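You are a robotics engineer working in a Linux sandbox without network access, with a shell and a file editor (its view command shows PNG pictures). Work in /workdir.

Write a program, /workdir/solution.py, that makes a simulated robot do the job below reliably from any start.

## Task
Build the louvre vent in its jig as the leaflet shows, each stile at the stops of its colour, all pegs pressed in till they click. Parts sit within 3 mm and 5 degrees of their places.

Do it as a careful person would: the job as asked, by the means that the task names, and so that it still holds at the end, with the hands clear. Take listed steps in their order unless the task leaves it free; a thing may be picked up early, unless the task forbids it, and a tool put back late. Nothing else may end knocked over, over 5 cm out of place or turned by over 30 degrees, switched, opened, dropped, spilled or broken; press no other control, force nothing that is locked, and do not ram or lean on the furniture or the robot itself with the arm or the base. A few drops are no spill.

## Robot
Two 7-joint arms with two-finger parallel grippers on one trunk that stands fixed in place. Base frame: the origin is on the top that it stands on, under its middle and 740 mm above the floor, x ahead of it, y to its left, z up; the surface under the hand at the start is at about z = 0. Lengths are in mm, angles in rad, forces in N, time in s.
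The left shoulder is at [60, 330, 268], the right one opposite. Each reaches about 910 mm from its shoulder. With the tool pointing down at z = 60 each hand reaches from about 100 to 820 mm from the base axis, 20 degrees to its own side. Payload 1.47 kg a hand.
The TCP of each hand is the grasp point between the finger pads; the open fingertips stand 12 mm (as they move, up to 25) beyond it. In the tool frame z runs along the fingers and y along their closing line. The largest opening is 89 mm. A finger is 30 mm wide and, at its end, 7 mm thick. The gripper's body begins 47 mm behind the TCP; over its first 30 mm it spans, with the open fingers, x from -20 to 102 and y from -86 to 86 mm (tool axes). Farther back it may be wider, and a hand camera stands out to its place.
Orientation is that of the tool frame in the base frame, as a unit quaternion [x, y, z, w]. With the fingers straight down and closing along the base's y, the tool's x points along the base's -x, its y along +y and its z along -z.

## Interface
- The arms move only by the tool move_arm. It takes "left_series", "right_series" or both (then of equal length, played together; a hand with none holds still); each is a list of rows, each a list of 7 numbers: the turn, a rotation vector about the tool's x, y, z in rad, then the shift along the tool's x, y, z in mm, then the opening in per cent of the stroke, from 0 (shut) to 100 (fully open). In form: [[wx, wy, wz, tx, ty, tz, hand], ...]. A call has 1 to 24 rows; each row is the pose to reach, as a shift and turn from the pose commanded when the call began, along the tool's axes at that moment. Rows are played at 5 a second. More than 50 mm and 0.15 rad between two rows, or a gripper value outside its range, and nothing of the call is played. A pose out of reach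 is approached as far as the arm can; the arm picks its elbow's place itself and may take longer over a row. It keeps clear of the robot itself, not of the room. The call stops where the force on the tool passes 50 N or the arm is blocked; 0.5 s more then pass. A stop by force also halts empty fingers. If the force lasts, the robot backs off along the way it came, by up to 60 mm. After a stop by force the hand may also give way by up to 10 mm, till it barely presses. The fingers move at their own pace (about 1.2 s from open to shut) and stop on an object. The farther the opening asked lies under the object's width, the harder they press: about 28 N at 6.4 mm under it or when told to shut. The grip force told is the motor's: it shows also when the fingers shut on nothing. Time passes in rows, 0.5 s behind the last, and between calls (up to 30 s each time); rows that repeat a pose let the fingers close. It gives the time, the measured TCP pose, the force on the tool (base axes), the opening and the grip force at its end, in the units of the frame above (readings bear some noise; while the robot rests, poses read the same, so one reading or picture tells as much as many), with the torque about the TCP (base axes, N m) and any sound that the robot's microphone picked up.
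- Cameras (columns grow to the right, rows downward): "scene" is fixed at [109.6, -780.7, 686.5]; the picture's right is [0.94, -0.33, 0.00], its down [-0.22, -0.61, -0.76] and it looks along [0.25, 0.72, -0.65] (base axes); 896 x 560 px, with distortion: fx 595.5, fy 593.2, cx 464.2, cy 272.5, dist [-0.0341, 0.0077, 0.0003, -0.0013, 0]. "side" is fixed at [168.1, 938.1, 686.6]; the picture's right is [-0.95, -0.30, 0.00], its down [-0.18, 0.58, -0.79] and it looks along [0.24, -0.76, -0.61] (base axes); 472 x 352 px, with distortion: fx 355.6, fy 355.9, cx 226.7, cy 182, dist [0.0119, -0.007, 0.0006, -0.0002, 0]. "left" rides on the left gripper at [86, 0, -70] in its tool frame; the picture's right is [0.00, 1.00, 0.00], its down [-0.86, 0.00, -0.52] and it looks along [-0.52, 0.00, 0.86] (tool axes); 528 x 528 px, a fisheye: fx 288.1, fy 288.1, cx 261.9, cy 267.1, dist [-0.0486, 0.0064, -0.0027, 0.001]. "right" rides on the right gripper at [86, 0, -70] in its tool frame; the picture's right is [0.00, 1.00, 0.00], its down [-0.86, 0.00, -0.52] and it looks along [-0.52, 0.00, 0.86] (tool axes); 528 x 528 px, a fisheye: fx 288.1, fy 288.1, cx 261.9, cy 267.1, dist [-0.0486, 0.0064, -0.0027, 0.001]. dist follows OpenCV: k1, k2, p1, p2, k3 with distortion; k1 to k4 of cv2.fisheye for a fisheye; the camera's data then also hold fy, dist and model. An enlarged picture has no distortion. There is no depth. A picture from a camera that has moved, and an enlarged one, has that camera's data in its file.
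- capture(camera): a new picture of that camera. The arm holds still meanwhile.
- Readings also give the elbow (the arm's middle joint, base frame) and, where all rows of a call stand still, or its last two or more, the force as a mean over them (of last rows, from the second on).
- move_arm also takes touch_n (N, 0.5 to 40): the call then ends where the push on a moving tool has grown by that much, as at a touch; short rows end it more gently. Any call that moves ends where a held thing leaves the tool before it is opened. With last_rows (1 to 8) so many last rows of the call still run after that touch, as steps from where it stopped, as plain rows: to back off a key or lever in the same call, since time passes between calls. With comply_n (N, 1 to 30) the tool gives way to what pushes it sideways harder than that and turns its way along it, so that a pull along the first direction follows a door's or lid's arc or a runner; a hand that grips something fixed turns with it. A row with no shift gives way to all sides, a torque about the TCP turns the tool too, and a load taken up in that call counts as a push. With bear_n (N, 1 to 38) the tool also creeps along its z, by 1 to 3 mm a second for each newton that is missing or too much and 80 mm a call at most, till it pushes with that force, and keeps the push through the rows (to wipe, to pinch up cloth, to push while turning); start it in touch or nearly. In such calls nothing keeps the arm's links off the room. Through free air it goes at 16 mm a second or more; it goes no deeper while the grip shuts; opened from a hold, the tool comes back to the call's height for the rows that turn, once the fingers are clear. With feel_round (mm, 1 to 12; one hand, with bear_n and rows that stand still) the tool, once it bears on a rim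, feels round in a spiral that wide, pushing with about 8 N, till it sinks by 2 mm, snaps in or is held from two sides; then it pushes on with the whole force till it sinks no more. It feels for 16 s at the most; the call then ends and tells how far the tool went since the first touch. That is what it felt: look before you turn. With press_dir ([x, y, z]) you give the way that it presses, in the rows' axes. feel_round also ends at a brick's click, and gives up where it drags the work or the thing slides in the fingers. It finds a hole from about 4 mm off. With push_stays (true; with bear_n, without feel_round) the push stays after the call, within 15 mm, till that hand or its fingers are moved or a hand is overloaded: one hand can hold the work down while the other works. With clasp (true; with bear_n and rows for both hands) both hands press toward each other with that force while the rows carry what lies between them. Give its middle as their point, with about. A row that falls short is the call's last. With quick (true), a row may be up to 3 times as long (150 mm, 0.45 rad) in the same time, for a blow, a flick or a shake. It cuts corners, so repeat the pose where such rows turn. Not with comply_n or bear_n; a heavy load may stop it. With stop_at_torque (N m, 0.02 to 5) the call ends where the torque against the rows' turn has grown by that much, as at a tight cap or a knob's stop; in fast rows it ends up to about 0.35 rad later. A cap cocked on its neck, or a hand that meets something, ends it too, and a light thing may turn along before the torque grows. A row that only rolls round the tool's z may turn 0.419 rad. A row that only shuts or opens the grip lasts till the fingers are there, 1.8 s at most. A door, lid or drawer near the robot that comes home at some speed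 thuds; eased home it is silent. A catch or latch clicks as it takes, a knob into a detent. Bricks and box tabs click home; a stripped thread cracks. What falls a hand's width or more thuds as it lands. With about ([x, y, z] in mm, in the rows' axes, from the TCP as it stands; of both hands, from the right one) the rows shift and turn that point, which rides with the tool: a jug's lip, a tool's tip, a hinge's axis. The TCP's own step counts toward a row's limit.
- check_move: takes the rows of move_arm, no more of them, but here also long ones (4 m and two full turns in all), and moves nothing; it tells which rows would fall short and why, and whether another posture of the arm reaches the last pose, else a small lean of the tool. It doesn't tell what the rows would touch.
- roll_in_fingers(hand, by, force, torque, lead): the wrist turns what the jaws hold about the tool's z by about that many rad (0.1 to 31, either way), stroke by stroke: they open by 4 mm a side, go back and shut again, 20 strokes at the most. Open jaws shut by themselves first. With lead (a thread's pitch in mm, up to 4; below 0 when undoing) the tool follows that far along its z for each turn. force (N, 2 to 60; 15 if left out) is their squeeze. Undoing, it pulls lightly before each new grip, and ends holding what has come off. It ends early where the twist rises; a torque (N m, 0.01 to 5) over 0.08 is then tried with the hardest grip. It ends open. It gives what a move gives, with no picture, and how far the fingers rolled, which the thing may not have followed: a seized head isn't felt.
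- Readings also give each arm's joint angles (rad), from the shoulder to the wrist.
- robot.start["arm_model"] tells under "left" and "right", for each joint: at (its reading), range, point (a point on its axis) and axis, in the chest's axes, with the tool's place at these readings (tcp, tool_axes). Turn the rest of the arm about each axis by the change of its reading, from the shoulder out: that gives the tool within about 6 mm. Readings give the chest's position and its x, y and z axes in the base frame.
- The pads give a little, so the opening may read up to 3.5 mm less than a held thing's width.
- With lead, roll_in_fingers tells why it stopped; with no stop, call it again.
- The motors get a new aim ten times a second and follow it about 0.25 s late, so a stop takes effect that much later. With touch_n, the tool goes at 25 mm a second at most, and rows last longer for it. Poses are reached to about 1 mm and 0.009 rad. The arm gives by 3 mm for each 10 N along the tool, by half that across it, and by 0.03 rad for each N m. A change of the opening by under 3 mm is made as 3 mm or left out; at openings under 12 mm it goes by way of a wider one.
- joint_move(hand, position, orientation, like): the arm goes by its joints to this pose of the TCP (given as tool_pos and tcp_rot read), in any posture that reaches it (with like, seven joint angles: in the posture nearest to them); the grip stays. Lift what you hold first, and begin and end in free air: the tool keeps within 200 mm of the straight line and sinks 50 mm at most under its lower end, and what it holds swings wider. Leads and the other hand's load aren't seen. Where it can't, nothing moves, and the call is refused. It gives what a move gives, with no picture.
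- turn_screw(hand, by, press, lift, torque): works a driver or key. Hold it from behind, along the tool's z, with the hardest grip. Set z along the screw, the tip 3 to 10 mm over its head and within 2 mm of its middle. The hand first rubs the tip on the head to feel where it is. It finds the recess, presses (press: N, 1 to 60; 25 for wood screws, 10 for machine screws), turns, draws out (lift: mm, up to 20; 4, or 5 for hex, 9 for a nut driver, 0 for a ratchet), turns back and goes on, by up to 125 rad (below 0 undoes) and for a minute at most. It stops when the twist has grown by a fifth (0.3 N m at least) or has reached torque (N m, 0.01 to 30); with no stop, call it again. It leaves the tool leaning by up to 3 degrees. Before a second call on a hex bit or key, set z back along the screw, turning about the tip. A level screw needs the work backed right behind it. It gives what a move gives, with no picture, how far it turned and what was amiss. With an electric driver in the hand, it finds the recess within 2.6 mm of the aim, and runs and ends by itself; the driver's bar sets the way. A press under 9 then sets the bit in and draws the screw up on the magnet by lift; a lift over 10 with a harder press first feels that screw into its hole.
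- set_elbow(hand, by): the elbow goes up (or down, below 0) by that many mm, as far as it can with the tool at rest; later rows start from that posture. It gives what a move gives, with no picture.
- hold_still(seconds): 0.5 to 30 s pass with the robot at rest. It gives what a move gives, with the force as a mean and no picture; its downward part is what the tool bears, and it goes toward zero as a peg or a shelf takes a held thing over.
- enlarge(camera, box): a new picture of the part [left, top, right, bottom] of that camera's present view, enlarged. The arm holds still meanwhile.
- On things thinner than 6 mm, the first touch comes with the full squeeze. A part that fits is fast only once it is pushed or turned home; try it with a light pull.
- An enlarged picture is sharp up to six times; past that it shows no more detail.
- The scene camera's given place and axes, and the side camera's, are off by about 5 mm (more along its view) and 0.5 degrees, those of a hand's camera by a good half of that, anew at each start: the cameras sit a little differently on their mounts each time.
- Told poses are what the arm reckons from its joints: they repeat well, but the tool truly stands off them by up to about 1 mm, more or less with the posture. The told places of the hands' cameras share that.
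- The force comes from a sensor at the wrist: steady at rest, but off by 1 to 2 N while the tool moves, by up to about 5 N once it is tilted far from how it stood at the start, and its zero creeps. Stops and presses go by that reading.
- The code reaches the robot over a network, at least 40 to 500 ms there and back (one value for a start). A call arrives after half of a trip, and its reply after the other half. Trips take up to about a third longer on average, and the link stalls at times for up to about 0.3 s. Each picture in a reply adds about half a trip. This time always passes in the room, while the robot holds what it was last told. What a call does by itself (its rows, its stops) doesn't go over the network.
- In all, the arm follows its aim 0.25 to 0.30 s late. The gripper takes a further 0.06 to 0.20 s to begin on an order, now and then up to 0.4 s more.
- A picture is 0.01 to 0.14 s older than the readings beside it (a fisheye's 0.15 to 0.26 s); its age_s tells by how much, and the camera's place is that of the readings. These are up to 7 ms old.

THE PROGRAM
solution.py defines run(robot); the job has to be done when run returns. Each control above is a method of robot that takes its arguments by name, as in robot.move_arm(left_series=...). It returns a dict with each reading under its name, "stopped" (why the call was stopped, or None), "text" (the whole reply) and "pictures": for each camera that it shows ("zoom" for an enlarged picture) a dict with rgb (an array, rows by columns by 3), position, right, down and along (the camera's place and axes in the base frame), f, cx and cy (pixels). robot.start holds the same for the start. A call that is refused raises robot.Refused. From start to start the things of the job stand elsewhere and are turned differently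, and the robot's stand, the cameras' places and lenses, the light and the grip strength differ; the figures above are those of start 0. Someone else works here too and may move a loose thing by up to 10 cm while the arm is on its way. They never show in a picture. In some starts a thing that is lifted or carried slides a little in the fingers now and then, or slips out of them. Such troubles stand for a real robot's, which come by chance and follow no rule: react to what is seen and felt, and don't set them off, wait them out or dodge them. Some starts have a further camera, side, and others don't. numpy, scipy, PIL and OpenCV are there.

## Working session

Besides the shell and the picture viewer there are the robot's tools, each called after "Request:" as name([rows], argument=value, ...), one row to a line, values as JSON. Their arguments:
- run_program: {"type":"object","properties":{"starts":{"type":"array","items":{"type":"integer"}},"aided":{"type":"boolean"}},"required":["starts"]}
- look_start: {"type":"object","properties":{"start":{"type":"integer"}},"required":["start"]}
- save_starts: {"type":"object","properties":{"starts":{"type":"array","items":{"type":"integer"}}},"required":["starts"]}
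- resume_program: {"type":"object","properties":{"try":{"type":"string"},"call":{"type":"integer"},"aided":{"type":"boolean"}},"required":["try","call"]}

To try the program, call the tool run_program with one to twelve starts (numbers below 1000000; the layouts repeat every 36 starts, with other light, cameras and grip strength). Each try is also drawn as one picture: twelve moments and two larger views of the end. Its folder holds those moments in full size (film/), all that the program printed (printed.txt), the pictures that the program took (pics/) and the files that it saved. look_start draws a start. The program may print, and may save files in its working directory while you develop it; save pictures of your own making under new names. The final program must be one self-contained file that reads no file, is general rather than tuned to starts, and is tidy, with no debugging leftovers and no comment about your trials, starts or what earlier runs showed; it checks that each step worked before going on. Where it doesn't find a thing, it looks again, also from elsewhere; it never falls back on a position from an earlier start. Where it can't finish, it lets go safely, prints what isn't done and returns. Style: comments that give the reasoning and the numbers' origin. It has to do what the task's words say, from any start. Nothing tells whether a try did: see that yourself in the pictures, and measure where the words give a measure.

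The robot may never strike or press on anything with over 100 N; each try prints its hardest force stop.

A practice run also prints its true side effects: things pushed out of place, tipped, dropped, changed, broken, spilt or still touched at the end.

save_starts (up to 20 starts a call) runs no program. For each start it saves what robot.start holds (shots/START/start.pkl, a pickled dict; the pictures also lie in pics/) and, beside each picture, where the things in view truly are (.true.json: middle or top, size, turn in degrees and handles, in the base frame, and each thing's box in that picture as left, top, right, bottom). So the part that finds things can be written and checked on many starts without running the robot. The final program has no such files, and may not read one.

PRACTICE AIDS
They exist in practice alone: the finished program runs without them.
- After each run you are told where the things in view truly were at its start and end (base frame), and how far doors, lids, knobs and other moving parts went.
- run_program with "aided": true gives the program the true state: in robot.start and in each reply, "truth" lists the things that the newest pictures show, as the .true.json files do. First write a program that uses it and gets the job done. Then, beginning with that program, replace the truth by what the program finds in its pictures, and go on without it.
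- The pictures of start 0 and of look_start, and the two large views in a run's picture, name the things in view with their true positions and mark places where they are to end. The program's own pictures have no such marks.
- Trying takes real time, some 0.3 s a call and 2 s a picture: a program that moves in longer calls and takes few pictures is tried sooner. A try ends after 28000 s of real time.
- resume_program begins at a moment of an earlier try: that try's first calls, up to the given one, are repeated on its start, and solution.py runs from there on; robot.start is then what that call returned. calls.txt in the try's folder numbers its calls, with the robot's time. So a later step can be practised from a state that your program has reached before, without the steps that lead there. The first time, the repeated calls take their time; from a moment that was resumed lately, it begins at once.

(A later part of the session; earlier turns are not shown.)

```bash
cd /workdir; ls; ls src dev runs; wc -l src/* dev/*.py; cat src/a_head.py; cat src/b0_shape.py
```

```text
dev
mont.py
pics
runs
shots
solution.py
src
start0
stats.py
dev:
base.py
col.py
cv.py
geo.py
geo2.py
he0.pkl
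lib.py
m1.py
m2.py
t_find.py
x1.py
x2.py
x3.py

runs:
002_start0
003_start0
004_start0
005_start0
006_start0

src:
a_head.py
b0_shape.py
c_vision.py
d_find.py
   78 src/a_head.py
  242 src/b0_shape.py
  141 src/c_vision.py
  120 src/d_find.py
   22 dev/base.py
   26 dev/col.py
   15 dev/cv.py
   86 dev/geo.py
   59 dev/geo2.py
   12 dev/lib.py
   25 dev/m1.py
   27 dev/m2.py
   18 dev/t_find.py
   42 dev/x1.py
   55 dev/x2.py
   50 dev/x3.py
 1018 total
"""Builds the louvre vent in its jig."""
import itertools

import cv2
import numpy as np
from scipy import ndimage
from scipy.spatial.transform import Rotation

# ---------------------------------------------------------------------------------------------
# Poses: 4 x 4 matrices in mm, in the base frame unless said otherwise
# ---------------------------------------------------------------------------------------------

EX, EY, EZ = np.eye(3)


def pose(position=(0, 0, 0), rotation=np.eye(3)):
    matrix = np.eye(4)
    matrix[:3, :3] = rotation
    matrix[:3, 3] = position
    return matrix


def shift(x=0.0, y=0.0, z=0.0):
    return pose((x, y, z))


def turn(axis, angle=1.0):
    return pose(rotation=cv2.Rodrigues(np.asarray(axis, float) * angle)[0])


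def flat(x, y, z, yaw):
    return shift(x, y, z) @ turn(EZ, yaw)


def inv(matrix):
    return np.linalg.inv(matrix)


def apply(matrix, points):
    return np.asarray(points, float) @ matrix[:3, :3].T + matrix[:3, 3]


def rotvec(matrix):
    return Rotation.from_matrix(matrix[:3, :3]).as_rotvec()


def from_six(six):
    """The pose of a rotation vector and a shift, in the order of a row of move_arm."""
    return shift(*six[3:]) @ turn(six[:3])


def to_six(matrix):
    return np.r_[rotvec(matrix), matrix[:3, 3]]


def yaw_of(matrix):
    return np.arctan2(matrix[1, 0], matrix[0, 0])


def wrap(angle):
    return (angle + np.pi) % (2 * np.pi) - np.pi


def unit(vector):
    return vector / np.maximum(np.linalg.norm(vector, axis=-1, keepdims=True), 1e-9)


def apart(a, b):
    return np.linalg.norm(a[:3, 3] - b[:3, 3])


DOWN = turn(EY, np.pi)          # the tool with its fingers down and its camera toward -x
HALF_TURN = turn(EZ, np.pi)


class Trouble(Exception):
    """A step did not work."""


# ---------------------------------------------------------------------------------------------
# The shapes of the kit and of the hand. Sizes were measured in enlarged pictures of them.
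# ---------------------------------------------------------------------------------------------

def box(x0, x1, y0, y1, z0, z1):
    """A box as its middle's pose and its half sizes."""
    low, high = np.array([x0, y0, z0], float), np.array([x1, y1, z1], float)
    return pose((low + high) / 2), np.abs(high - low) / 2


def lattice(one_box, pitch):
    middle, half = one_box
    axes = [np.linspace(-size, size, int(np.ceil(2 * size / pitch)) + 1) for size in half]
    return apply(middle, np.stack(np.meshgrid(*axes), -1).reshape(-1, 3))


class Shape:
    """A rigid thing: points along its edges, patches of known colour and the boxes it fills."""

    def __init__(self, name, symmetric=False):
        self.name = name
        self.symmetric = symmetric      # the same after half a turn about its z
        self.points, self.tangents = np.zeros((0, 3)), np.zeros((0, 3))
        self.patches, self.boxes = [], []

    def add(self, points, tangents):
        self.points = np.vstack([self.points, points])
        self.tangents = np.vstack([self.tangents, np.broadcast_to(tangents, points.shape)])

    def line(self, start, end, pitch=3.0):
        start, end = np.array(start, float), np.array(end, float)
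        count = max(2, round(np.linalg.norm(end - start) / pitch))
        self.add(start + np.outer((np.arange(count) + 0.5) / count, end - start), unit(end - start))

    def rectangle(self, x0, x1, y0, y1, z, pitch=3.0):
        corners = [(x0, y0, z), (x1, y0, z), (x1, y1, z), (x0, y1, z)]
        for start, end in zip(corners, corners[1:] + corners[:1]):
            self.line(start, end, pitch)

    def ring(self, x, y, z, radius, count=20):
        angles = np.arange(count) * 2 * np.pi / count
        out = np.c_[np.cos(angles), np.sin(angles), 0 * angles]
        self.add((x, y, z) + radius * out, np.cross(EZ, out))

    def hole(self, x, y, z, radius):
        self.ring(x, y, z, radius)
        self.patch("dark", x - 1, x + 1, y - 1, y + 1, z)

    def cuboid(self, x0, x1, y0, y1, z0, z1):
        self.rectangle(x0, x1, y0, y1, z0)
        self.rectangle(x0, x1, y0, y1, z1)
        for x, y in itertools.product((x0, x1), (y0, y1)):
            self.line((x, y, z0), (x, y, z1))
        self.solid(x0, x1, y0, y1, z0, z1)

    def patch(self, colour, x0, x1, y0, y1, z):
        self.patches.append((colour, lattice(box(x0, x1, y0, y1, z, z), 14)))

    def solid(self, x0, x1, y0, y1, z0, z1):
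        self.boxes.append(box(x0, x1, y0, y1, z0, z1))

    def solids(self, place, grow=0.0):
        return [(place @ middle, half + grow) for middle, half in self.boxes]

    def body(self, pitch):
        return np.vstack([lattice(one, pitch) for one in self.boxes])

    def edges(self, eye):
        """The edge points, with their tangents, that an eye sees (all in the shape's frame)."""
        # The boxes are shrunk a little, or each would hide its own edges.
        shown = ~hidden(self.points, eye, self.solids(np.eye(4), -0.25))
        return self.points[shown], self.tangents[shown]


class Peg(Shape):
    """A round thing along z, from (z, radius) pairs. Its outline depends on where the eye is."""

    def __init__(self, name, profile, rims, colour):
        super().__init__(name, symmetric=True)
        self.profile = np.array(profile, float)
        self.length, self.width = self.profile[-1, 0], 2 * self.profile[:, 1].max()
        self.rims = rims
        for (z0, r0), (z1, r1) in zip(profile, profile[1:]):
            if z1 > z0:
                radius = 0.85 * max(r0, r1)     # a square post that the round one nearly covers
                self.solid(-radius, radius, -radius, radius, z0, z1)
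                heights = np.arange(z0 + 2, z1 - 1, 3.0)
                if len(heights) > 2:
                    self.patches.append((colour, np.outer(heights, EZ)))

    def edges(self, eye):
        outline = Shape(self.name)
        bearing, distance = np.arctan2(eye[1], eye[0]), max(np.hypot(eye[0], eye[1]), 1e-6)
        for (z0, r0), (z1, r1) in zip(self.profile, self.profile[1:]):
            if z1 > z0:
                # Sight lines graze a cone where its radius, carried on to the eye's level, is
                # the eye's distance from the axis times the cosine of the angle round it.
                cosine = (r0 + (r1 - r0) * (eye[2] - z0) / (z1 - z0)) / distance
                for side in (-1, 1) if abs(cosine) < 1 else ():
                    angle = bearing + side * np.arccos(cosine)
                    out = np.array([np.cos(angle), np.sin(angle), 0])
                    outline.line(r0 * out + z0 * EZ, r1 * out + z1 * EZ, 1.0)
        for z, radius in self.profile[self.rims]:
            outline.ring(0, 0, z, radius, round(5 * radius))
        rays = outline.points[:, None] + unit(eye - outline.points)[:, None] * np.arange(0.5, 50)[:, None]
        radii = np.interp(rays[..., 2], *self.profile.T, left=0, right=0)
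        shown = ~(np.hypot(rays[..., 0], rays[..., 1]) < radii - 0.2).any(1)
        return outline.points[shown], outline.tangents[shown]


# The jig's frame is the frame of the whole job: its origin is on the bench under the middle of
# the plate, x points from the red stops to the blue ones, z up.
PLATE = 12.0                    # the plate's thickness
FRAME_TOP = PLATE + 40          # the top of stiles and rails in the jig
STILE_X, RAIL_Y = 91.0, 117.0   # middles of the stiles and the rails; the corner holes are there
BUTTON_Y = 54.0                 # the button pegs' holes, along a stile
GROOVE_PITCH, GROOVE_MOUTH = 36.0, 19.0     # a groove's mouth lies that far beyond its pitch mark
GROOVE_WIDTH, GROOVE_LENGTH = 8.9, 49.5     # the grooves slant by 45 degrees
BLOCK_TOP, BLOCK_FLOOR = 24.0, 8.0          # the peg block's top and the floor of its holes
BLOCK_HOLES = (-51.0, -17.0, 17.0, 51.0)    # along it; wide ones at y = 18, narrow ones at -18


def make_jig():
    jig = Shape("jig")
    jig.rectangle(-125, 125, -152, 152, PLATE)
    jig.solid(-125, 125, -152, 152, 0, PLATE)
    for a in (-1, 1):
        jig.ring(116 * a, 0, PLATE, 3.75)
        jig.ring(0, 142 * a, PLATE, 3.75)
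        for b in (-1, 1):
            jig.patch("blue" if a > 0 else "red", 113 * a, 118 * a, 68 * b, 112 * b, PLATE + 10)
            for x0, x1, y0, y1, height in ((107.5, 123.5, 60, 120, 10), (50, 110, 132.5, 150.2, 10),
                                           (55, 74.5, 65 - 5 * b, 79 - 5 * b, 6)):
                for inset, z in ((0, 0), (0, height - 2.5), (2.5, height)):     # chamfered stops
                    corners = (a * (x0 + inset), a * (x1 - inset), b * (y0 + inset), b * (y1 - inset))
                    jig.rectangle(*corners, PLATE + z, 4.0)
                    if z:
                        jig.solid(*corners, PLATE, PLATE + z)
    return jig


def make_stile(colour, grooved):
    """x along it, the way the grooves rise; grooved is the sign of y on the grooves' side."""
    stile = Shape(colour + " stile")
    stile.rectangle(-101.5, 101.5, -16, 16, 40)
    stile.rectangle(-132, 132, -16, 16, 0)
    stile.solid(-101.5, 101.5, -16, 16, 0, 40)
    stile.solid(-132, 132, -16, 16, 0, 20)
    stile.rectangle(-30, 30, -2 * grooved, -12 * grooved, 40)
    stile.patch(colour, -25, 25, -6 * grooved, -8 * grooved, 40)
    for a in (-1, 1):
        stile.rectangle(101.5 * a, 132 * a, -16, 16, 20)
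        stile.hole(BUTTON_Y * a, 0, 40, 3.55)
        stile.hole(RAIL_Y * a, 0, 20, 5.15)
        stile.patch("brown", 66 * a, 96 * a, -10 * grooved, 2 * grooved, 40)
        for b in (-16, 16):
            stile.line((132 * a, b, 0), (132 * a, b, 20))
            stile.line((101.5 * a, b, 20), (101.5 * a, b, 40))
    down, across = unit(np.array([[-1.0, 0, -1], [1, 0, -1]]))
    for k in range(-2, 3):
        mouth = np.array([k * GROOVE_PITCH + GROOVE_MOUTH, 16 * grooved, 40])
        lips = [mouth + a * GROOVE_WIDTH / 2 ** 0.5 * EX for a in (-1, 1)]
        ends = [mouth + GROOVE_LENGTH * down + a * GROOVE_WIDTH / 2 * across for a in (-1, 1)]
        floor = -8 * grooved * EY
        stile.line(lips[0] + floor, lips[1] + floor, 2)
        for lip, end in zip(lips, ends):
            stile.line(lip, lip + floor, 2)
            stile.line(lip, end, 4)
    return stile


def make_rail():
    rail = Shape("rail", symmetric=True)
    rail.cuboid(-107, 107, -15, 15, 20, 40)
    rail.cuboid(-74.6, 74.6, -15, 15, 0, 20)
    # The two halves are of one piece: no edge runs between them.
    real = (rail.points[:, 2] != 20) | (np.abs(rail.points[:, 0]) > 74.5)
    rail.points, rail.tangents = rail.points[real], rail.tangents[real]
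    for a in (-1, 1):
        rail.hole(STILE_X * a, 0, 40, 5.15)
        rail.patch("brown", 5 * a, 78 * a, -8, 8, 40)
    return rail


def make_bead():
    bead = Shape("cover bead", symmetric=True)
    bead.cuboid(-100, 100, -16, 16, 0, 12)
    bead.patch("brown", -40, 40, -9, 9, 12)
    for a in (-1, 1):
        bead.hole(BUTTON_Y * a, 0, 12, 3.8)
        bead.patch("brown", 66 * a, 94 * a, -9, 9, 12)
    return bead


def make_slat():
    """x along it, y through it, z across its width, from its middle."""
    slat = Shape("slat", symmetric=True)
    # Its edges are rounded by about 1 mm: they show at the middle of the rounding.
    slat.cuboid(-81.7, 81.7, -3.8, 3.8, -21.7, 21.7)
    for x in (-52, 0, 52):
        slat.patch("pale", x - 24, x + 24, 0, 0, 22)
    return slat


def make_block():
    block = Shape("peg block")
    block.cuboid(-69, 69, -36, 36, 0, BLOCK_TOP)
    block.patch("tan", -60, 60, -30, -8, BLOCK_TOP)
    for x in BLOCK_HOLES:
        block.ring(x, -18, BLOCK_TOP, 4.1)
        block.ring(x, 18, BLOCK_TOP, 5.7)
    return block


JIG, RAIL, BEAD, SLAT, BLOCK = make_jig(), make_rail(), make_bead(), make_slat(), make_block()
RED_STILE, BLUE_STILE = make_stile("red", 1), make_stile("blue", -1)
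CORNER_PEG = Peg("corner peg", [(0, 3.5), (4, 5), (53, 5), (54, 4.2)], [0, 3], "pale")
BUTTON_PEG = Peg("button peg", [(0, 2.25), (4.3, 3.3), (26, 3.3), (26, 8), (35.6, 8), (38.4, 5.1)],
                 [0, 3, 4, 5], "black")

CAMERA_AT = np.array([86.0, 0, -70])        # a hand camera in the tool's frame
FISHEYE_RIM = 1.02                          # beyond this radius, in focal lengths, all is black
FULL_GAP = 88.8


def fingertip(gap):
    """How far the fingertips stand beyond the TCP: they swing on 55 mm links, from 12 when open."""
    return np.sqrt(55 ** 2 - (35.5 - (FULL_GAP - gap) / 2) ** 2) - 30


def hand_boxes(gap):
    """The hand in the tool's frame: fingers (the first four boxes), links, body, camera, wrist."""
    tip, half = fingertip(gap), gap / 2
    boxes = [box(-15, 15, a * half, a * (half + 7), tip - 38, tip) for a in (-1, 1)]
    boxes += [box(-10, 10, a * half, a * (half + 14), tip - 50, tip - 11) for a in (-1, 1)]
    boxes += [box(-20, 20, a * half, a * (half + 26), -47, tip - 38) for a in (-1, 1)]
    reach = max(half + 42, 58)
    return boxes + [box(-20, 20, -reach, reach, -77, -47), box(-39, 39, -60, 60, -160, -72),
                    box(40, 102, -20, 20, -120, -47), box(-68, -39, -26, 26, -145, -90),
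                    box(-52, 52, -52, 52, -300, -160)]
```

```bash
cd /workdir; cat src/c_vision.py; cat src/d_find.py
```

```text
# ---------------------------------------------------------------------------------------------
# Measuring: a shape's edges are drawn into a picture and pulled onto the edges seen there
# ---------------------------------------------------------------------------------------------

class View:
    """A picture from a hand camera, with the camera's pose put right by its calibration."""

    def __init__(self, picture, mount=np.eye(4), blockers=(), tint=None):
        self.rgb = np.asarray(picture["rgb"], np.float32)
        # Edges are sought in a log-like scale, so that they count alike in light and in shade.
        self.log = np.log(self.rgb + 25)
        axes = np.array([picture["right"], picture["down"], picture["along"]], float).T
        left, _, right = np.linalg.svd(axes)
        self.told = pose(picture["position"], left @ right)
        self.frame = self.told @ mount
        self.focal = np.array([picture["f"], picture.get("fy") or picture["f"]], float)
        self.centre = np.array([picture["cx"], picture["cy"]], float)
        self.fisheye = picture["dist"] if picture.get("model") == "fisheye" else None
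        self.blockers, self.tint = list(blockers), tint

    @property
    def eye(self):
        return self.frame[:3, 3]

    def bend(self, angle):
        return angle * np.polyval([*self.fisheye[::-1], 1], angle ** 2)

    def project(self, local):
        """Pixels of points given in the camera's own frame."""
        if self.fisheye is None:
            plane = local[..., :2] / np.maximum(local[..., 2:], 1e-3)
        else:
            off = np.maximum(np.hypot(local[..., 0], local[..., 1]), 1e-9)
            angle = np.minimum(np.arctan2(off, local[..., 2]), 1.5)
            plane = local[..., :2] * (self.bend(angle) / off)[..., None]
        return plane * self.focal + self.centre

    def pixels(self, points):
        return self.project(apply(inv(self.frame), points))

    def inside(self, pixels, margin=3):
        height, width = self.rgb.shape[:2]
        within = ((pixels >= margin) & (pixels < (width - margin, height - margin))).all(-1)
        if self.fisheye is not None:
            within &= np.linalg.norm((pixels - self.centre) / self.focal, axis=-1) < FISHEYE_RIM
        return within

    def sees(self, points):
        """Which points lie in the picture and are not behind the robot's own hand."""
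        return self.inside(self.pixels(points)) & ~hidden(points, self.eye, self.blockers)

    def sample(self, image, pixels):
        grid = pixels.reshape(len(pixels), -1, 2).astype(np.float32)
        values = cv2.remap(image, grid, None, cv2.INTER_LINEAR, borderMode=cv2.BORDER_REPLICATE)
        return values.reshape(*pixels.shape[:-1], -1)


def hidden(points, eye, boxes):
    """Which points have one of the boxes (pose, half sizes) between them and the eye."""
    behind = np.zeros(points.shape[:-1], bool)
    for box, half in boxes:
        start, end = apply(inv(box), points), apply(inv(box), eye)
        way = end - start
        way[np.abs(way) < 1e-9] = 1e-9
        low, high = (-half - start) / way, (half - start) / way
        enter, leave = np.minimum(low, high).max(-1), np.maximum(low, high).min(-1)
        behind |= (enter < leave) & (leave > 0) & (enter < 1)
    return behind


def edge_candidates(view, pixels, tangents, reach):
    """For each pixel, the three strongest edges across its tangent: offsets and strengths."""
    normals = tangents[:, ::-1] * (1, -1)
    across = np.arange(-np.ceil(reach) - 3, np.ceil(reach) + 3.1, 0.5)
    grid = (pixels[:, None, None] + across[None, :, None, None] * normals[:, None, None]
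            + np.arange(-2, 2.1)[None, None, :, None] * tangents[:, None, None])
    profile = view.sample(view.log, grid).mean(2)
    slope = np.linalg.norm(ndimage.gaussian_filter1d(profile, 1.6, axis=1, order=1), axis=2) * 2
    before, here, after = slope[:, 4:-6], slope[:, 5:-5], slope[:, 6:-4]
    peaks = np.where((here >= before) & (here > after), here, 0)
    offsets = across[5:-5] + 0.25 * (before - after) / np.minimum(before - 2 * here + after, -1e-9)
    best = np.argsort(-peaks, axis=1)[:, :3]
    peaks = np.take_along_axis(peaks, best, 1)
    offsets = np.where(peaks > 0, np.take_along_axis(offsets, best, 1), 0)
    # Wood grain and noise stay under 0.02 a pixel; true edges mostly reach 0.06 and more.
    return normals, offsets, peaks ** 2 / (peaks ** 2 + 0.04 ** 2)


def drawn_edges(view, shape, place, others):
    """The shape's edge points that the view shows: the points, their pixels and tangents."""
    points, tangents = shape.edges(apply(inv(place), view.eye))
    world = apply(place, points)
    pixels = view.pixels(world)
    along = view.pixels(apply(place, points + 0.1 * tangents)) - pixels
    scale = view.focal[0] / np.linalg.norm(world - view.eye, axis=1)
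    keep = (view.sees(world) & ~hidden(world, view.eye, others)
            & (np.linalg.norm(along, axis=1) > 0.03 * scale))
    return points[keep], pixels[keep], unit(along[keep]), scale[keep]


def fit(views, shape, guess, spread, reach=3.0, others=()):
    """Pose of a shape, and the share of its visible edges that were found (0 to 1).

    spread is how far the pose may be off the guess (three turns and three shifts in the shape's
    axes), reach how far from the drawn edges to look (mm). The pull narrows round by round, so
    that a strong edge nearby draws the shape in at first, but does not bias the result.
    """
    spread = np.maximum(np.asarray(spread, float), 1e-6)
    steps = np.array([1e-4] * 3 + [1e-2] * 3)
    six, share = np.zeros(6), 0.0
    for narrow in (1.0, 0.5, 0.2, 0.0):
        found = []
        for view in views:
            points, pixels, tangents, scale = drawn_edges(view, shape, guess @ from_six(six), others)
            if len(points):
                width = np.maximum(0.6 * reach * narrow * scale, 0.9)
                normals, offsets, strengths = edge_candidates(view, pixels, tangents, 2.5 * width.max())
                levels = (pixels * normals).sum(1)[:, None] + offsets
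                found.append((view, points, normals, levels, strengths, width[:, None]))
        if sum(len(entry[1]) for entry in found) < 12:
            return guess, 0.0
        for _ in range(5):
            matrix, vector, marks = np.diag(spread ** -2.0), -six / spread ** 2, []
            places = [guess @ from_six(six + step) for step in (0 * six, *np.diag(steps))]
            for view, points, normals, levels, strengths, width in found:
                back = inv(view.frame)
                drawn = np.array([(view.project(apply(back @ place, points)) * normals).sum(1)
                                  for place in places])
                slopes = (drawn[1:] - drawn[0]).T / steps
                misses = levels - drawn[0][:, None]
                pulls = strengths * np.exp(-0.5 * (misses / width) ** 2)
                miss = np.take_along_axis(misses, pulls.argmax(1)[:, None], 1)[:, 0]
                weight = pulls.max(1) / width[:, 0] ** 2
                matrix += slopes.T @ (slopes * weight[:, None])
                vector += slopes.T @ (miss * weight)
                marks.append(pulls.max(1))
            six = six + np.linalg.solve(matrix, vector)
            share = np.concatenate(marks).mean()
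    return guess @ from_six(six), share


# ---------------------------------------------------------------------------------------------
# Finding: a picture is laid flat at the height of a part's top, and searched for that top
# ---------------------------------------------------------------------------------------------

def bench_tint(rgb):
    """The bench's colour in a picture from above it: that of the darker third of the middle."""
    pixels = np.asarray(rgb, float)[40:280, 100:430].reshape(-1, 3)
    return np.median(pixels[pixels.sum(1) <= np.percentile(pixels.sum(1), 35)], axis=0)


def ramp(values, zero, one):
    return np.clip((values - zero) / (one - zero), 0, 1)


class Plan:
    """What a view shows of the level z around a point, as a map of edges and colours."""

    BEARINGS = 12

    def __init__(self, view, centre, radius, z, grain):
        self.z, self.grain = z, grain
        ticks = np.arange(-radius, radius, grain)
        self.corner = np.array(centre[:2], float) - radius
        x, y = np.meshgrid(ticks + centre[0], ticks + centre[1], indexing="ij")
        points = np.stack([x, y, 0 * x + z], -1)
        self.seen = view.sees(points)
        fine = view.focal[0] * grain / max(view.eye[2] - z, 50)      # picture pixels to a cell
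        self.rgb = view.sample(cv2.GaussianBlur(view.rgb, (0, 0), max(0.4 * fine, 0.3)), view.pixels(points))
        self.colours = self.colour_maps(view.tint)

    def colour_maps(self, tint):
        """How well each cell has each colour. Ratios to the bench's take out the camera's cast."""
        red, green, blue = np.moveaxis(np.log((cv2.GaussianBlur(self.rgb, (0, 0), 0.8) + 2) / tint), -1, 0)
        warm, yellow, light = red - green, green - blue, (red + green + blue) / 3

        def disc(size):
            return cv2.getStructuringElement(cv2.MORPH_ELLIPSE, (int(size / self.grain) | 1,) * 2)

        floor = np.percentile(light[self.seen], 20) if self.seen.any() else 0
        maps = {
            "red": ramp(warm, 0.4, 0.6),
            "blue": ramp(yellow, -0.25, -0.45),
            "brown": ramp(warm, 0.09, 0.17) * ramp(warm, 0.6, 0.45) * ramp(yellow, 0.0, 0.08),
            "tan": ramp(warm, 0.13, 0.07) * ramp(yellow, -0.02, 0.05) * ramp(light - floor, 0.2, 0.45),
            "pale": ramp(warm, 0.3, 0.22) * ramp(yellow, 0.04, 0.13) * ramp(light - floor, 0.4, 0.7),
            "dark": ramp(cv2.morphologyEx(light, cv2.MORPH_BLACKHAT, disc(16)), 0.1, 0.3),
            "black": ramp(cv2.morphologyEx(light, cv2.MORPH_BLACKHAT, disc(34)), 0.08, 0.3) * ramp(warm, 0.2, 0.1),
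        }
        return {name: (values * self.seen).astype(np.float32) for name, values in maps.items()}

    def edge_maps(self):
        """For each bearing of an edge's normal, how strong such an edge is in or next to a cell."""
        log = cv2.GaussianBlur(np.log(self.rgb + 25), (0, 0), 0.8)
        dx, dy = np.gradient(log, axis=(0, 1))
        xx, xy, yy = (dx * dx).sum(-1), (dx * dy).sum(-1), (dy * dy).sum(-1)
        inner = ndimage.binary_erosion(self.seen, iterations=3)
        maps = []
        for angle in np.arange(self.BEARINGS) * np.pi / self.BEARINGS:
            power = np.maximum((xx - yy) * np.cos(2 * angle) + 2 * xy * np.sin(2 * angle), 0)
            strength = (power / (power + 0.06 ** 2) * inner).astype(np.float32)
            maps.append(cv2.GaussianBlur(cv2.dilate(strength, np.ones((2, 2))), (0, 0), 0.8))
        return maps

    def cells(self, points):
        return np.round((points[..., :2] - self.corner) / self.grain).astype(int)

    def search(self, shape, rest, count, yaw_step):
        """The likeliest places of a shape that lies as in the pose rest, but for x, y and yaw."""
        points, tangents = shape.edges(apply(inv(rest), 1e4 * EZ))
        points, tangents = apply(rest, points), tangents @ rest[:3, :3].T
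        level = (np.abs(points[:, 2] - self.z) < 7) & (np.abs(tangents[:, 2]) < 0.5)
        every = max(1, level.sum() // 70)
        points, tangents = points[level][::every], tangents[level][::every]
        patches = [(colour, apply(rest, spots)) for colour, spots in shape.patches]
        patches = [(colour, spots) for colour, spots in patches if abs(spots[0, 2] - self.z) < 12]
        pad = int(np.linalg.norm(points[:, :2], axis=1).max() / self.grain) + 3
        edges = [np.pad(values, pad) for values in self.edge_maps()]
        colours = {colour: np.pad(self.colours[colour], pad) for colour, _ in patches}
        size = len(self.seen)

        def mean_over(maps, spots):
            total = np.zeros((size, size), np.float32)
            for values, (i, j) in zip(maps, np.round(spots[:, :2] / self.grain).astype(int) + pad):
                total += values[i:i + size, j:j + size]
            return total / len(spots)

        best, best_yaw = np.zeros((size, size), np.float32), np.zeros((size, size))
        upright = shape.symmetric and abs(rest[2, 2]) > 0.9
        for yaw in np.arange(0, np.pi if upright else 2 * np.pi, yaw_step):
            spin = turn(EZ, yaw)
            normals = np.arctan2(tangents[:, 1], tangents[:, 0]) + yaw + np.pi / 2
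            bearings = np.round(normals / np.pi * self.BEARINGS).astype(int) % self.BEARINGS
            score = mean_over([edges[k] for k in bearings], apply(spin, points))
            score *= 0.1 + sum(mean_over(itertools.repeat(colours[colour]), apply(spin, spots[::1 + len(spots) // 8]))
                               for colour, spots in patches) / max(len(patches), 1)
            best_yaw[score > best] = yaw
            best = np.maximum(best, score)
        places = []
        for _ in range(count):
            i, j = np.unravel_index(best.argmax(), best.shape)
            if best[i, j] < 0.12:
                break
            place = flat(*(self.corner + self.grain * np.array([i, j])), 0, best_yaw[i, j]) @ rest
            places.append(place)
            filled = self.cells(apply(place, shape.body(2.0)))
            for cell in filled[((filled >= 0) & (filled < size)).all(1)]:
                best[max(cell[0] - 2, 0):cell[0] + 3, max(cell[1] - 2, 0):cell[1] + 3] = 0
        return places

    def looks_like(self, shape, place):
        """How well the patches that are in sight have their colours: the worst of them, 0 to 1."""
        marks = []
        for colour, spots in shape.patches:
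            spots = apply(place, spots)
            i, j = np.clip(self.cells(spots), 0, len(self.seen) - 1).T
            if abs(spots[0, 2] - self.z) < 12 and self.seen[i, j].mean() > 0.5:
                marks.append(self.colours[colour][i, j][self.seen[i, j]].mean())
        return min(marks) if len(marks) > len(shape.patches) / 3 else 0.0
```

```bash
cd /workdir; cat dev/x2.py; cat dev/geo.py; cat dev/lib.py; cat dev/t_find.py
```

```text
CAMERA=np.array([86,0,-70.])
class Arm:
    def __init__(s,robot,side):
        s.robot=robot; s.side=side; s.read(robot.start); s.aim=s.tool.copy(); s.gap=88.8
        m=robot.start['arm_model'][side]; s.shoulder=np.array(m['point'][0])
    def read(s,r):
        s.tool=pose(r[s.side+'_tool_pos'],Rotation.from_quat(r[s.side+'_tcp_rot']).as_matrix()); s.q=np.array(r[s.side+'_joint angles']); s.reply=r
    def split(s,T):
        z=T[:3,2]; ax=np.cross(-EZ,z); lean=unit(ax)*np.arccos(np.clip(-z[2],-1,1))
        psi=yaw_of(turn(-lean)@T@DOWN)
        d=T[:3,3]-150*z-s.shoulder
        az=np.arctan2(d[1],d[0])
        return lean, az-np.pi-wrap(az-psi-np.pi)
    def go(s,T):
        l0,y0=s.split(s.aim); l1,y1=s.split(T)
        n=int(np.ceil(max(apart(s.aim,T)/40,(np.linalg.norm(l1-l0)+abs(y1-y0))/0.14,1)))
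        P=[shift(*(s.aim[:3,3]*(1-f)+T[:3,3]*f))@turn(l0*(1-f)+l1*f)@turn(EZ,y0*(1-f)+y1*f)@DOWN for f in np.arange(1,n+1)/n]
        for k in range(0,n,20):
            rows=[[*map(float,to_six(inv(s.aim)@p)),s.gap/0.888] for p in P[k:k+20]]
            s.read(s.robot.move_arm(**{s.side+'_series':rows})); s.aim=P[k:k+20][-1]
        print(s.side,n,np.round(to_six(inv(T)@s.tool),3),s.q,s.reply['stopped'])
def viewpose(target,dist,yaw,lean):
    # camera 'lean' rad off vertical, tool yaw
    R=turn(EZ,yaw)@turn(EY,np.radians(31.2)-lean)@DOWN
    along=R[:3,:3]@np.array([-0.518,0,0.855])
    return pose(np.array(target)-dist*along-R[:3,:3]@CAMERA,R[:3,:3])
def run(robot):
    R=Arm(robot,'right'); L=Arm(robot,'left')
    L.go(flat(300,400,300,-np.pi)@DOWN)
    J=[364,18,8]
    for yaw,lean,d in ((0,0.2,330),(-1.57,0.2,330),(-1.57,0.6,280),(-3.14,0.2,330),(-4.7,0.2,330),(-4.7,0.6,280)):
        R.go(viewpose(J,d,yaw,lean)); robot.capture(camera='right'); robot.enlarge(camera='right',box=[114,100,414,400])
    for x,y in ((280,-70),(448,-70),(448,105),(280,105)):
        for yaw in (-4.7,):
            R.go(viewpose([x,y,8],200,yaw,0.5)); robot.enlarge(camera='right',box=[134,134,394,394])
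    for yaw,lean in ((-4.7,0.5),(-3.14,0.1),(-1.57,0.7),(0,0.1)):
        R.go(viewpose([361,-210,30],290,yaw,lean)); robot.enlarge(camera='right',box=[114,100,414,400])
    for x in (320,440):
        R.go(viewpose([x,-179,30],170,-1.57,0.7)); robot.enlarge(camera='right',box=[144,124,384,364])
    for yaw,lean in ((-1.57,0.7),(-4.7,0.8)):
        R.go(viewpose([390,-370,30],260,yaw,lean)); robot.enlarge(camera='right',box=[114,100,414,400])
    R.go(flat(300,-350,300,-np.pi)@DOWN)
    for yaw,lean,d in ((-1.57,0.2,330),(-1.57,0.6,280),(-3.14,0.2,330),(-4.7,0.2,330),(-4.7,0.6,280),(-6.0,0.2,330)):
        L.go(viewpose(J,d,yaw,lean)); robot.capture(camera='left'); robot.enlarge(camera='left',box=[114,100,414,400])
    for yaw,lean in ((-4.7,0.6),(-3.14,0.8),(-1.57,0.6)):
        L.go(viewpose([261,271,30],260,yaw,lean)); robot.enlarge(camera='left',box=[144,124,384,364])
    for yaw,lean in ((-1.57,0.7),(-4.7,0.6),):
        L.go(viewpose([485,280,30],220,yaw,lean)); robot.enlarge(camera='left',box=[164,164,364,364])
    L.go(viewpose([335,402,10],240,-4.7,0.3)); robot.enlarge(camera='left',box=[134,124,394,384])
    L.go(viewpose([597,386,6],170,-4.7,0.1)); robot.enlarge(camera='left',box=[220,220,308,308])
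    # deadband
    T=flat(330,200,200,-np.pi)@DOWN
    L.go(T)
    for k in range(14): L.go(shift(0.3*k,0.2*k,0)@T)
import sys; sys.path.insert(0,'dev')
from lib import *
for f in ('a_head','b0_shape','c_vision'): exec(open(f'src/{f}.py').read())
from scipy.optimize import least_squares
FREEZE=[None,[]]
def _line(self,start,end,pitch=3.0):
    start,end=np.array(start,float),np.array(end,float)
    count=max(2,round(np.linalg.norm(end-start)/pitch-0.13))
    if FREEZE[0] is None: FREEZE[1].append(count)
    else: count=FREEZE[1][FREEZE[0]]; FREEZE[0]+=1
    self.add(start+np.outer((np.arange(count)+0.5)/count,end-start),unit(end-start))
Shape.line=_line
def overlay(view,items,s=2,others=()):
    im=cv2.resize(view.rgb.astype(np.uint8),None,fx=s,fy=s,interpolation=cv2.INTER_CUBIC)
    for shape,place in items:
        _,px,_,_=drawn_edges(view,shape,place,others)
        for u in px: cv2.circle(im,tuple(np.round(((u+0.5)*s-0.5)*16).astype(int)),14,(0,255,0),-1,cv2.LINE_AA,4)
    return im
CAM=pose((86,0,-70),np.array([[0,1,0],[-0.8558,0,-0.5173],[-0.5173,0,0.8558]]).T)
def getview(n,mount=np.eye(4),run='005_start0'):
    v=View(loadpic(f'runs/{run}/pics/{n:03d}_zoom.png'),mount)
    tool=v.told@inv(CAM)
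    v.blockers=[(tool@m,h) for m,h in (box(-19,19,40,70,-50,16),box(-19,19,-70,-40,-50,16))]
    return v
def bundle(views,builder,par,places,free,rounds=(2.5,1.5,1,1),fixview=False,fscale=False):
    par=dict(par); places=list(places); fs=0
    for wd in rounds:
        FREEZE[:]=[None,[]]; sh=builder(par); obs=[]; FREEZE[0]=0
        for v,T in zip(views,places):
            eye=apply(inv(T),v.eye)
            pts,px,tg,sc=drawn_edges(v,sh,T,())
            idx=np.array([np.flatnonzero((sh.points==p).all(1))[0] for p in pts])
            nr,off,st=edge_candidates(v,px,tg,2.5*wd)
            pull=st*np.exp(-0.5*(off/wd)**2); k=pull.argmax(1); r=np.arange(len(k))
            obs.append((idx,nr,(px*nr).sum(1)+off[r,k],np.sqrt(pull[r,k])))
        n=len(free)
        def res(x):
            p=dict(par); p.update({k:par[k]+x[i] for i,k in enumerate(free)}); FREEZE[0]=0; P=builder(p).points; out=[]
            for j,(v,T,(idx,nr,lv,w)) in enumerate(zip(views,places,obs)):
                d=x[n+6*j:n+6*j+6]; u=v.pixels(apply(T@from_six(d),P[idx]))
                if fscale: u=(u-v.centre)*(1+x[-1])+v.centre
                out.append(((u*nr).sum(1)-lv)*w); out.append(d*[1,1,1,.01,.01,.01])
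            out.append(x[:n]*0.1)
            return np.concatenate(out)
        x=np.zeros(n+6*len(views)+1)
        for it in range(2):
            r0=res(x); J=np.array([(res(x+1e-4*e)-r0)/1e-4 for e in np.eye(len(x))]).T
            x=x-np.linalg.lstsq(J,r0,rcond=1e-12)[0]
        for i,k in enumerate(free): par[k]+=x[i]
        places=[T@from_six(x[n+6*j:n+6*j+6]) for j,T in enumerate(places)]
    print('rms',np.std(res(x)),'fscale',x[-1],{k:round(float(par[k]),2) for k in free})
    FREEZE[:]=[None,[]]
    return par,places
def stop(s,x0,x1,y0,y1,z0,z1,c):
    x0,x1=sorted((x0,x1));y0,y1=sorted((y0,y1))
    s.rectangle(x0,x1,y0,y1,z0); s.rectangle(x0,x1,y0,y1,z1-c); s.rectangle(x0+c,x1-c,y0+c,y1-c,z1); s.solid(x0,x1,y0,y1,z0,z1-c); s.solid(x0+c,x1-c,y0+c,y1-c,z0,z1)
def jig(p):
    s=Shape(); h=12
    s.rectangle(-p['px'],p['px'],-p['py'],p['py'],h); s.solid(-p['px'],p['px'],-p['py'],p['py'],0,h)
    for a in (-1,1):
        s.ring(a*p['sx'],0,h+p['sz'],p['sr']); s.ring(0,a*p['sy'],h+p['sz'],p['sr'])
        for b in (-1,1):
            stop(s,a*p['cx0'],a*p['cx1'],b*p['cy0'],b*p['cy1'],h,h+p['ch'],p['c'])
            stop(s,a*p['ex0'],a*p['ex1'],b*p['ey0'],b*p['ey1'],h,h+p['eh'],p['c'])
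            stop(s,a*p['ix0'],a*p['ix1'],b*p['iy0']+p['io'],b*p['iy1']+p['io'],h,h+p['ih'],p['ic'])
    return s
JP=dict(px=125,py=152,sx=116,sy=142,sr=3.75,sz=0.3,cx0=107.5,cx1=123.5,cy0=60,cy1=120,ch=10,ex0=50,ex1=110,ey0=132.5,ey1=150.5,eh=10,ix0=54.5,ix1=74.5,iy0=65,iy1=79,io=-4.5,ih=6,c=2.5,ic=2.5)
def handeye(views,places):
    # places: jig in told-camera frames
    def res(x):
        J=from_six(x[6:])
        return np.concatenate([to_six(inv(J)@v.told@from_six(x[:6])@P)/[.002,.002,.002,.4,.4,.4] for v,P in zip(views,places)])
    r=least_squares(res,np.r_[np.zeros(9),364,18,0],x_scale=([.01]*3+[1]*3)*2)
    print('mount',r.x[:3]*1000,r.x[3:6],'jig',r.x[9:],r.x[6:9]*1000); print(r.fun.reshape(-1,6)*[2,2,2,.4,.4,.4])
    return from_six(r.x[:6]),from_six(r.x[6:])
if __name__=='__main__':
    import pickle
    out={}
    for side,ns in (('right',(6,10,13,17,20,24,26,28,31,33)),('left',(59,63,66,70,73,77))):
        V=[getview(n) for n in ns]; sh=jig(JP); PL=[]
        for v in V:
            T,q=fit([v],sh,flat(364,18,0,0),[.02]*3+[8]*3,10); T,q=fit([v],sh,T,[.02]*3+[8]*3,2); PL.append(T); print(round(q,2),end=' ')
        par,PL=bundle(V,jig,JP,PL,[k for k in JP if k!='py'],fscale=len(sys.argv)>1)
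        if side=='right': JP=par; tile([overlay(V[i],[(jig(par),PL[i])]) for i in (2,6)],'pics/m1.png',2,900)
        out[side]=handeye(V,[inv(v.frame)@T for v,T in zip(V,PL)])
    pickle.dump(out,open('dev/he0.pkl','wb'))
import json,glob,os,sys
from PIL import Image
import numpy as np, cv2
np.set_printoptions(precision=2,suppress=True,linewidth=160)
def loadpic(f):
    d=json.load(open(f[:-4]+'.json')); d['rgb']=np.array(Image.open(f).convert('RGB')); return d
def tile(ims,out,cols=3,w=None):
    if w: ims=[cv2.resize(i,(w,int(i.shape[0]*w/i.shape[1])),interpolation=cv2.INTER_AREA) for i in ims]
    H=max(i.shape[0] for i in ims);W=max(i.shape[1] for i in ims)
    M=np.zeros((H*((len(ims)+cols-1)//cols),W*cols,3),np.uint8)
    for k,i in enumerate(ims): M[(k//cols)*H:(k//cols)*H+i.shape[0],(k%cols)*W:(k%cols)*W+i.shape[1]]=i
    Image.fromarray(M).save(out)
import sys,time; sys.path.insert(0,'dev')
from lib import *
for f in ('a_head','b0_shape','c_vision','d_find'): exec(open(f'src/{f}.py').read())
CAM=pose((86,0,-70),np.array([[0,1,0],[-0.8558,0,-0.5173],[-0.5173,0,0.8558]]).T)
K=[(JIG,np.eye(4),12,'jig',1),(RED_STILE,np.eye(4),40,'red-',2),(BLUE_STILE,np.eye(4),40,'blue-',2),(RAIL,np.eye(4),40,'rail',4),(BEAD,np.eye(4),12,'bead',4),(SLAT,shift(z=30),52,'slat',7),(BLOCK,np.eye(4),24,'block',2)]
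for s in map(int,sys.argv[1:]):
  for side in ('right','left'):
    p=loadpic(f'shots/{s}/pics/000_{side}.png'); v=View(p,tint=bench_tint(p['rgb'])); T=json.load(open(f'shots/{s}/pics/000_{side}.true.json'))['things']
    tool=v.told@inv(CAM); v.blockers=[(tool@m,h+2) for m,h in hand_boxes(88)[:8]]
    out=[]; t0=time.time()
    for sh,rest,z,key,n in K:
        if (side=='right')!=(key in ('jig','red-','blue-','rail')): continue
        pl=Plan(v,v.eye+[80,0,0],400,z,2.0); out.append(key+':')
        for P in pl.search(sh,rest,n,0.04):
            P,q=fit([v],sh,P,[.005,.005,.04,5,5,4],5); c=pl.looks_like(sh,P)
            d=min([np.hypot(*(P[:2,3]-t['centre'][:2])) for t in T if key in t['name']],default=-1)
            out.append(f"[{q:.2f} {c:.2f} "+(f"{d:.0f}]" if d>=0 else f"{P[0,3]:.0f},{P[1,3]:.0f},{np.degrees(yaw_of(P)):.0f}]"))
    print(s,side[0],' '.join(out),f'{time.time()-t0:.1f}s')
```

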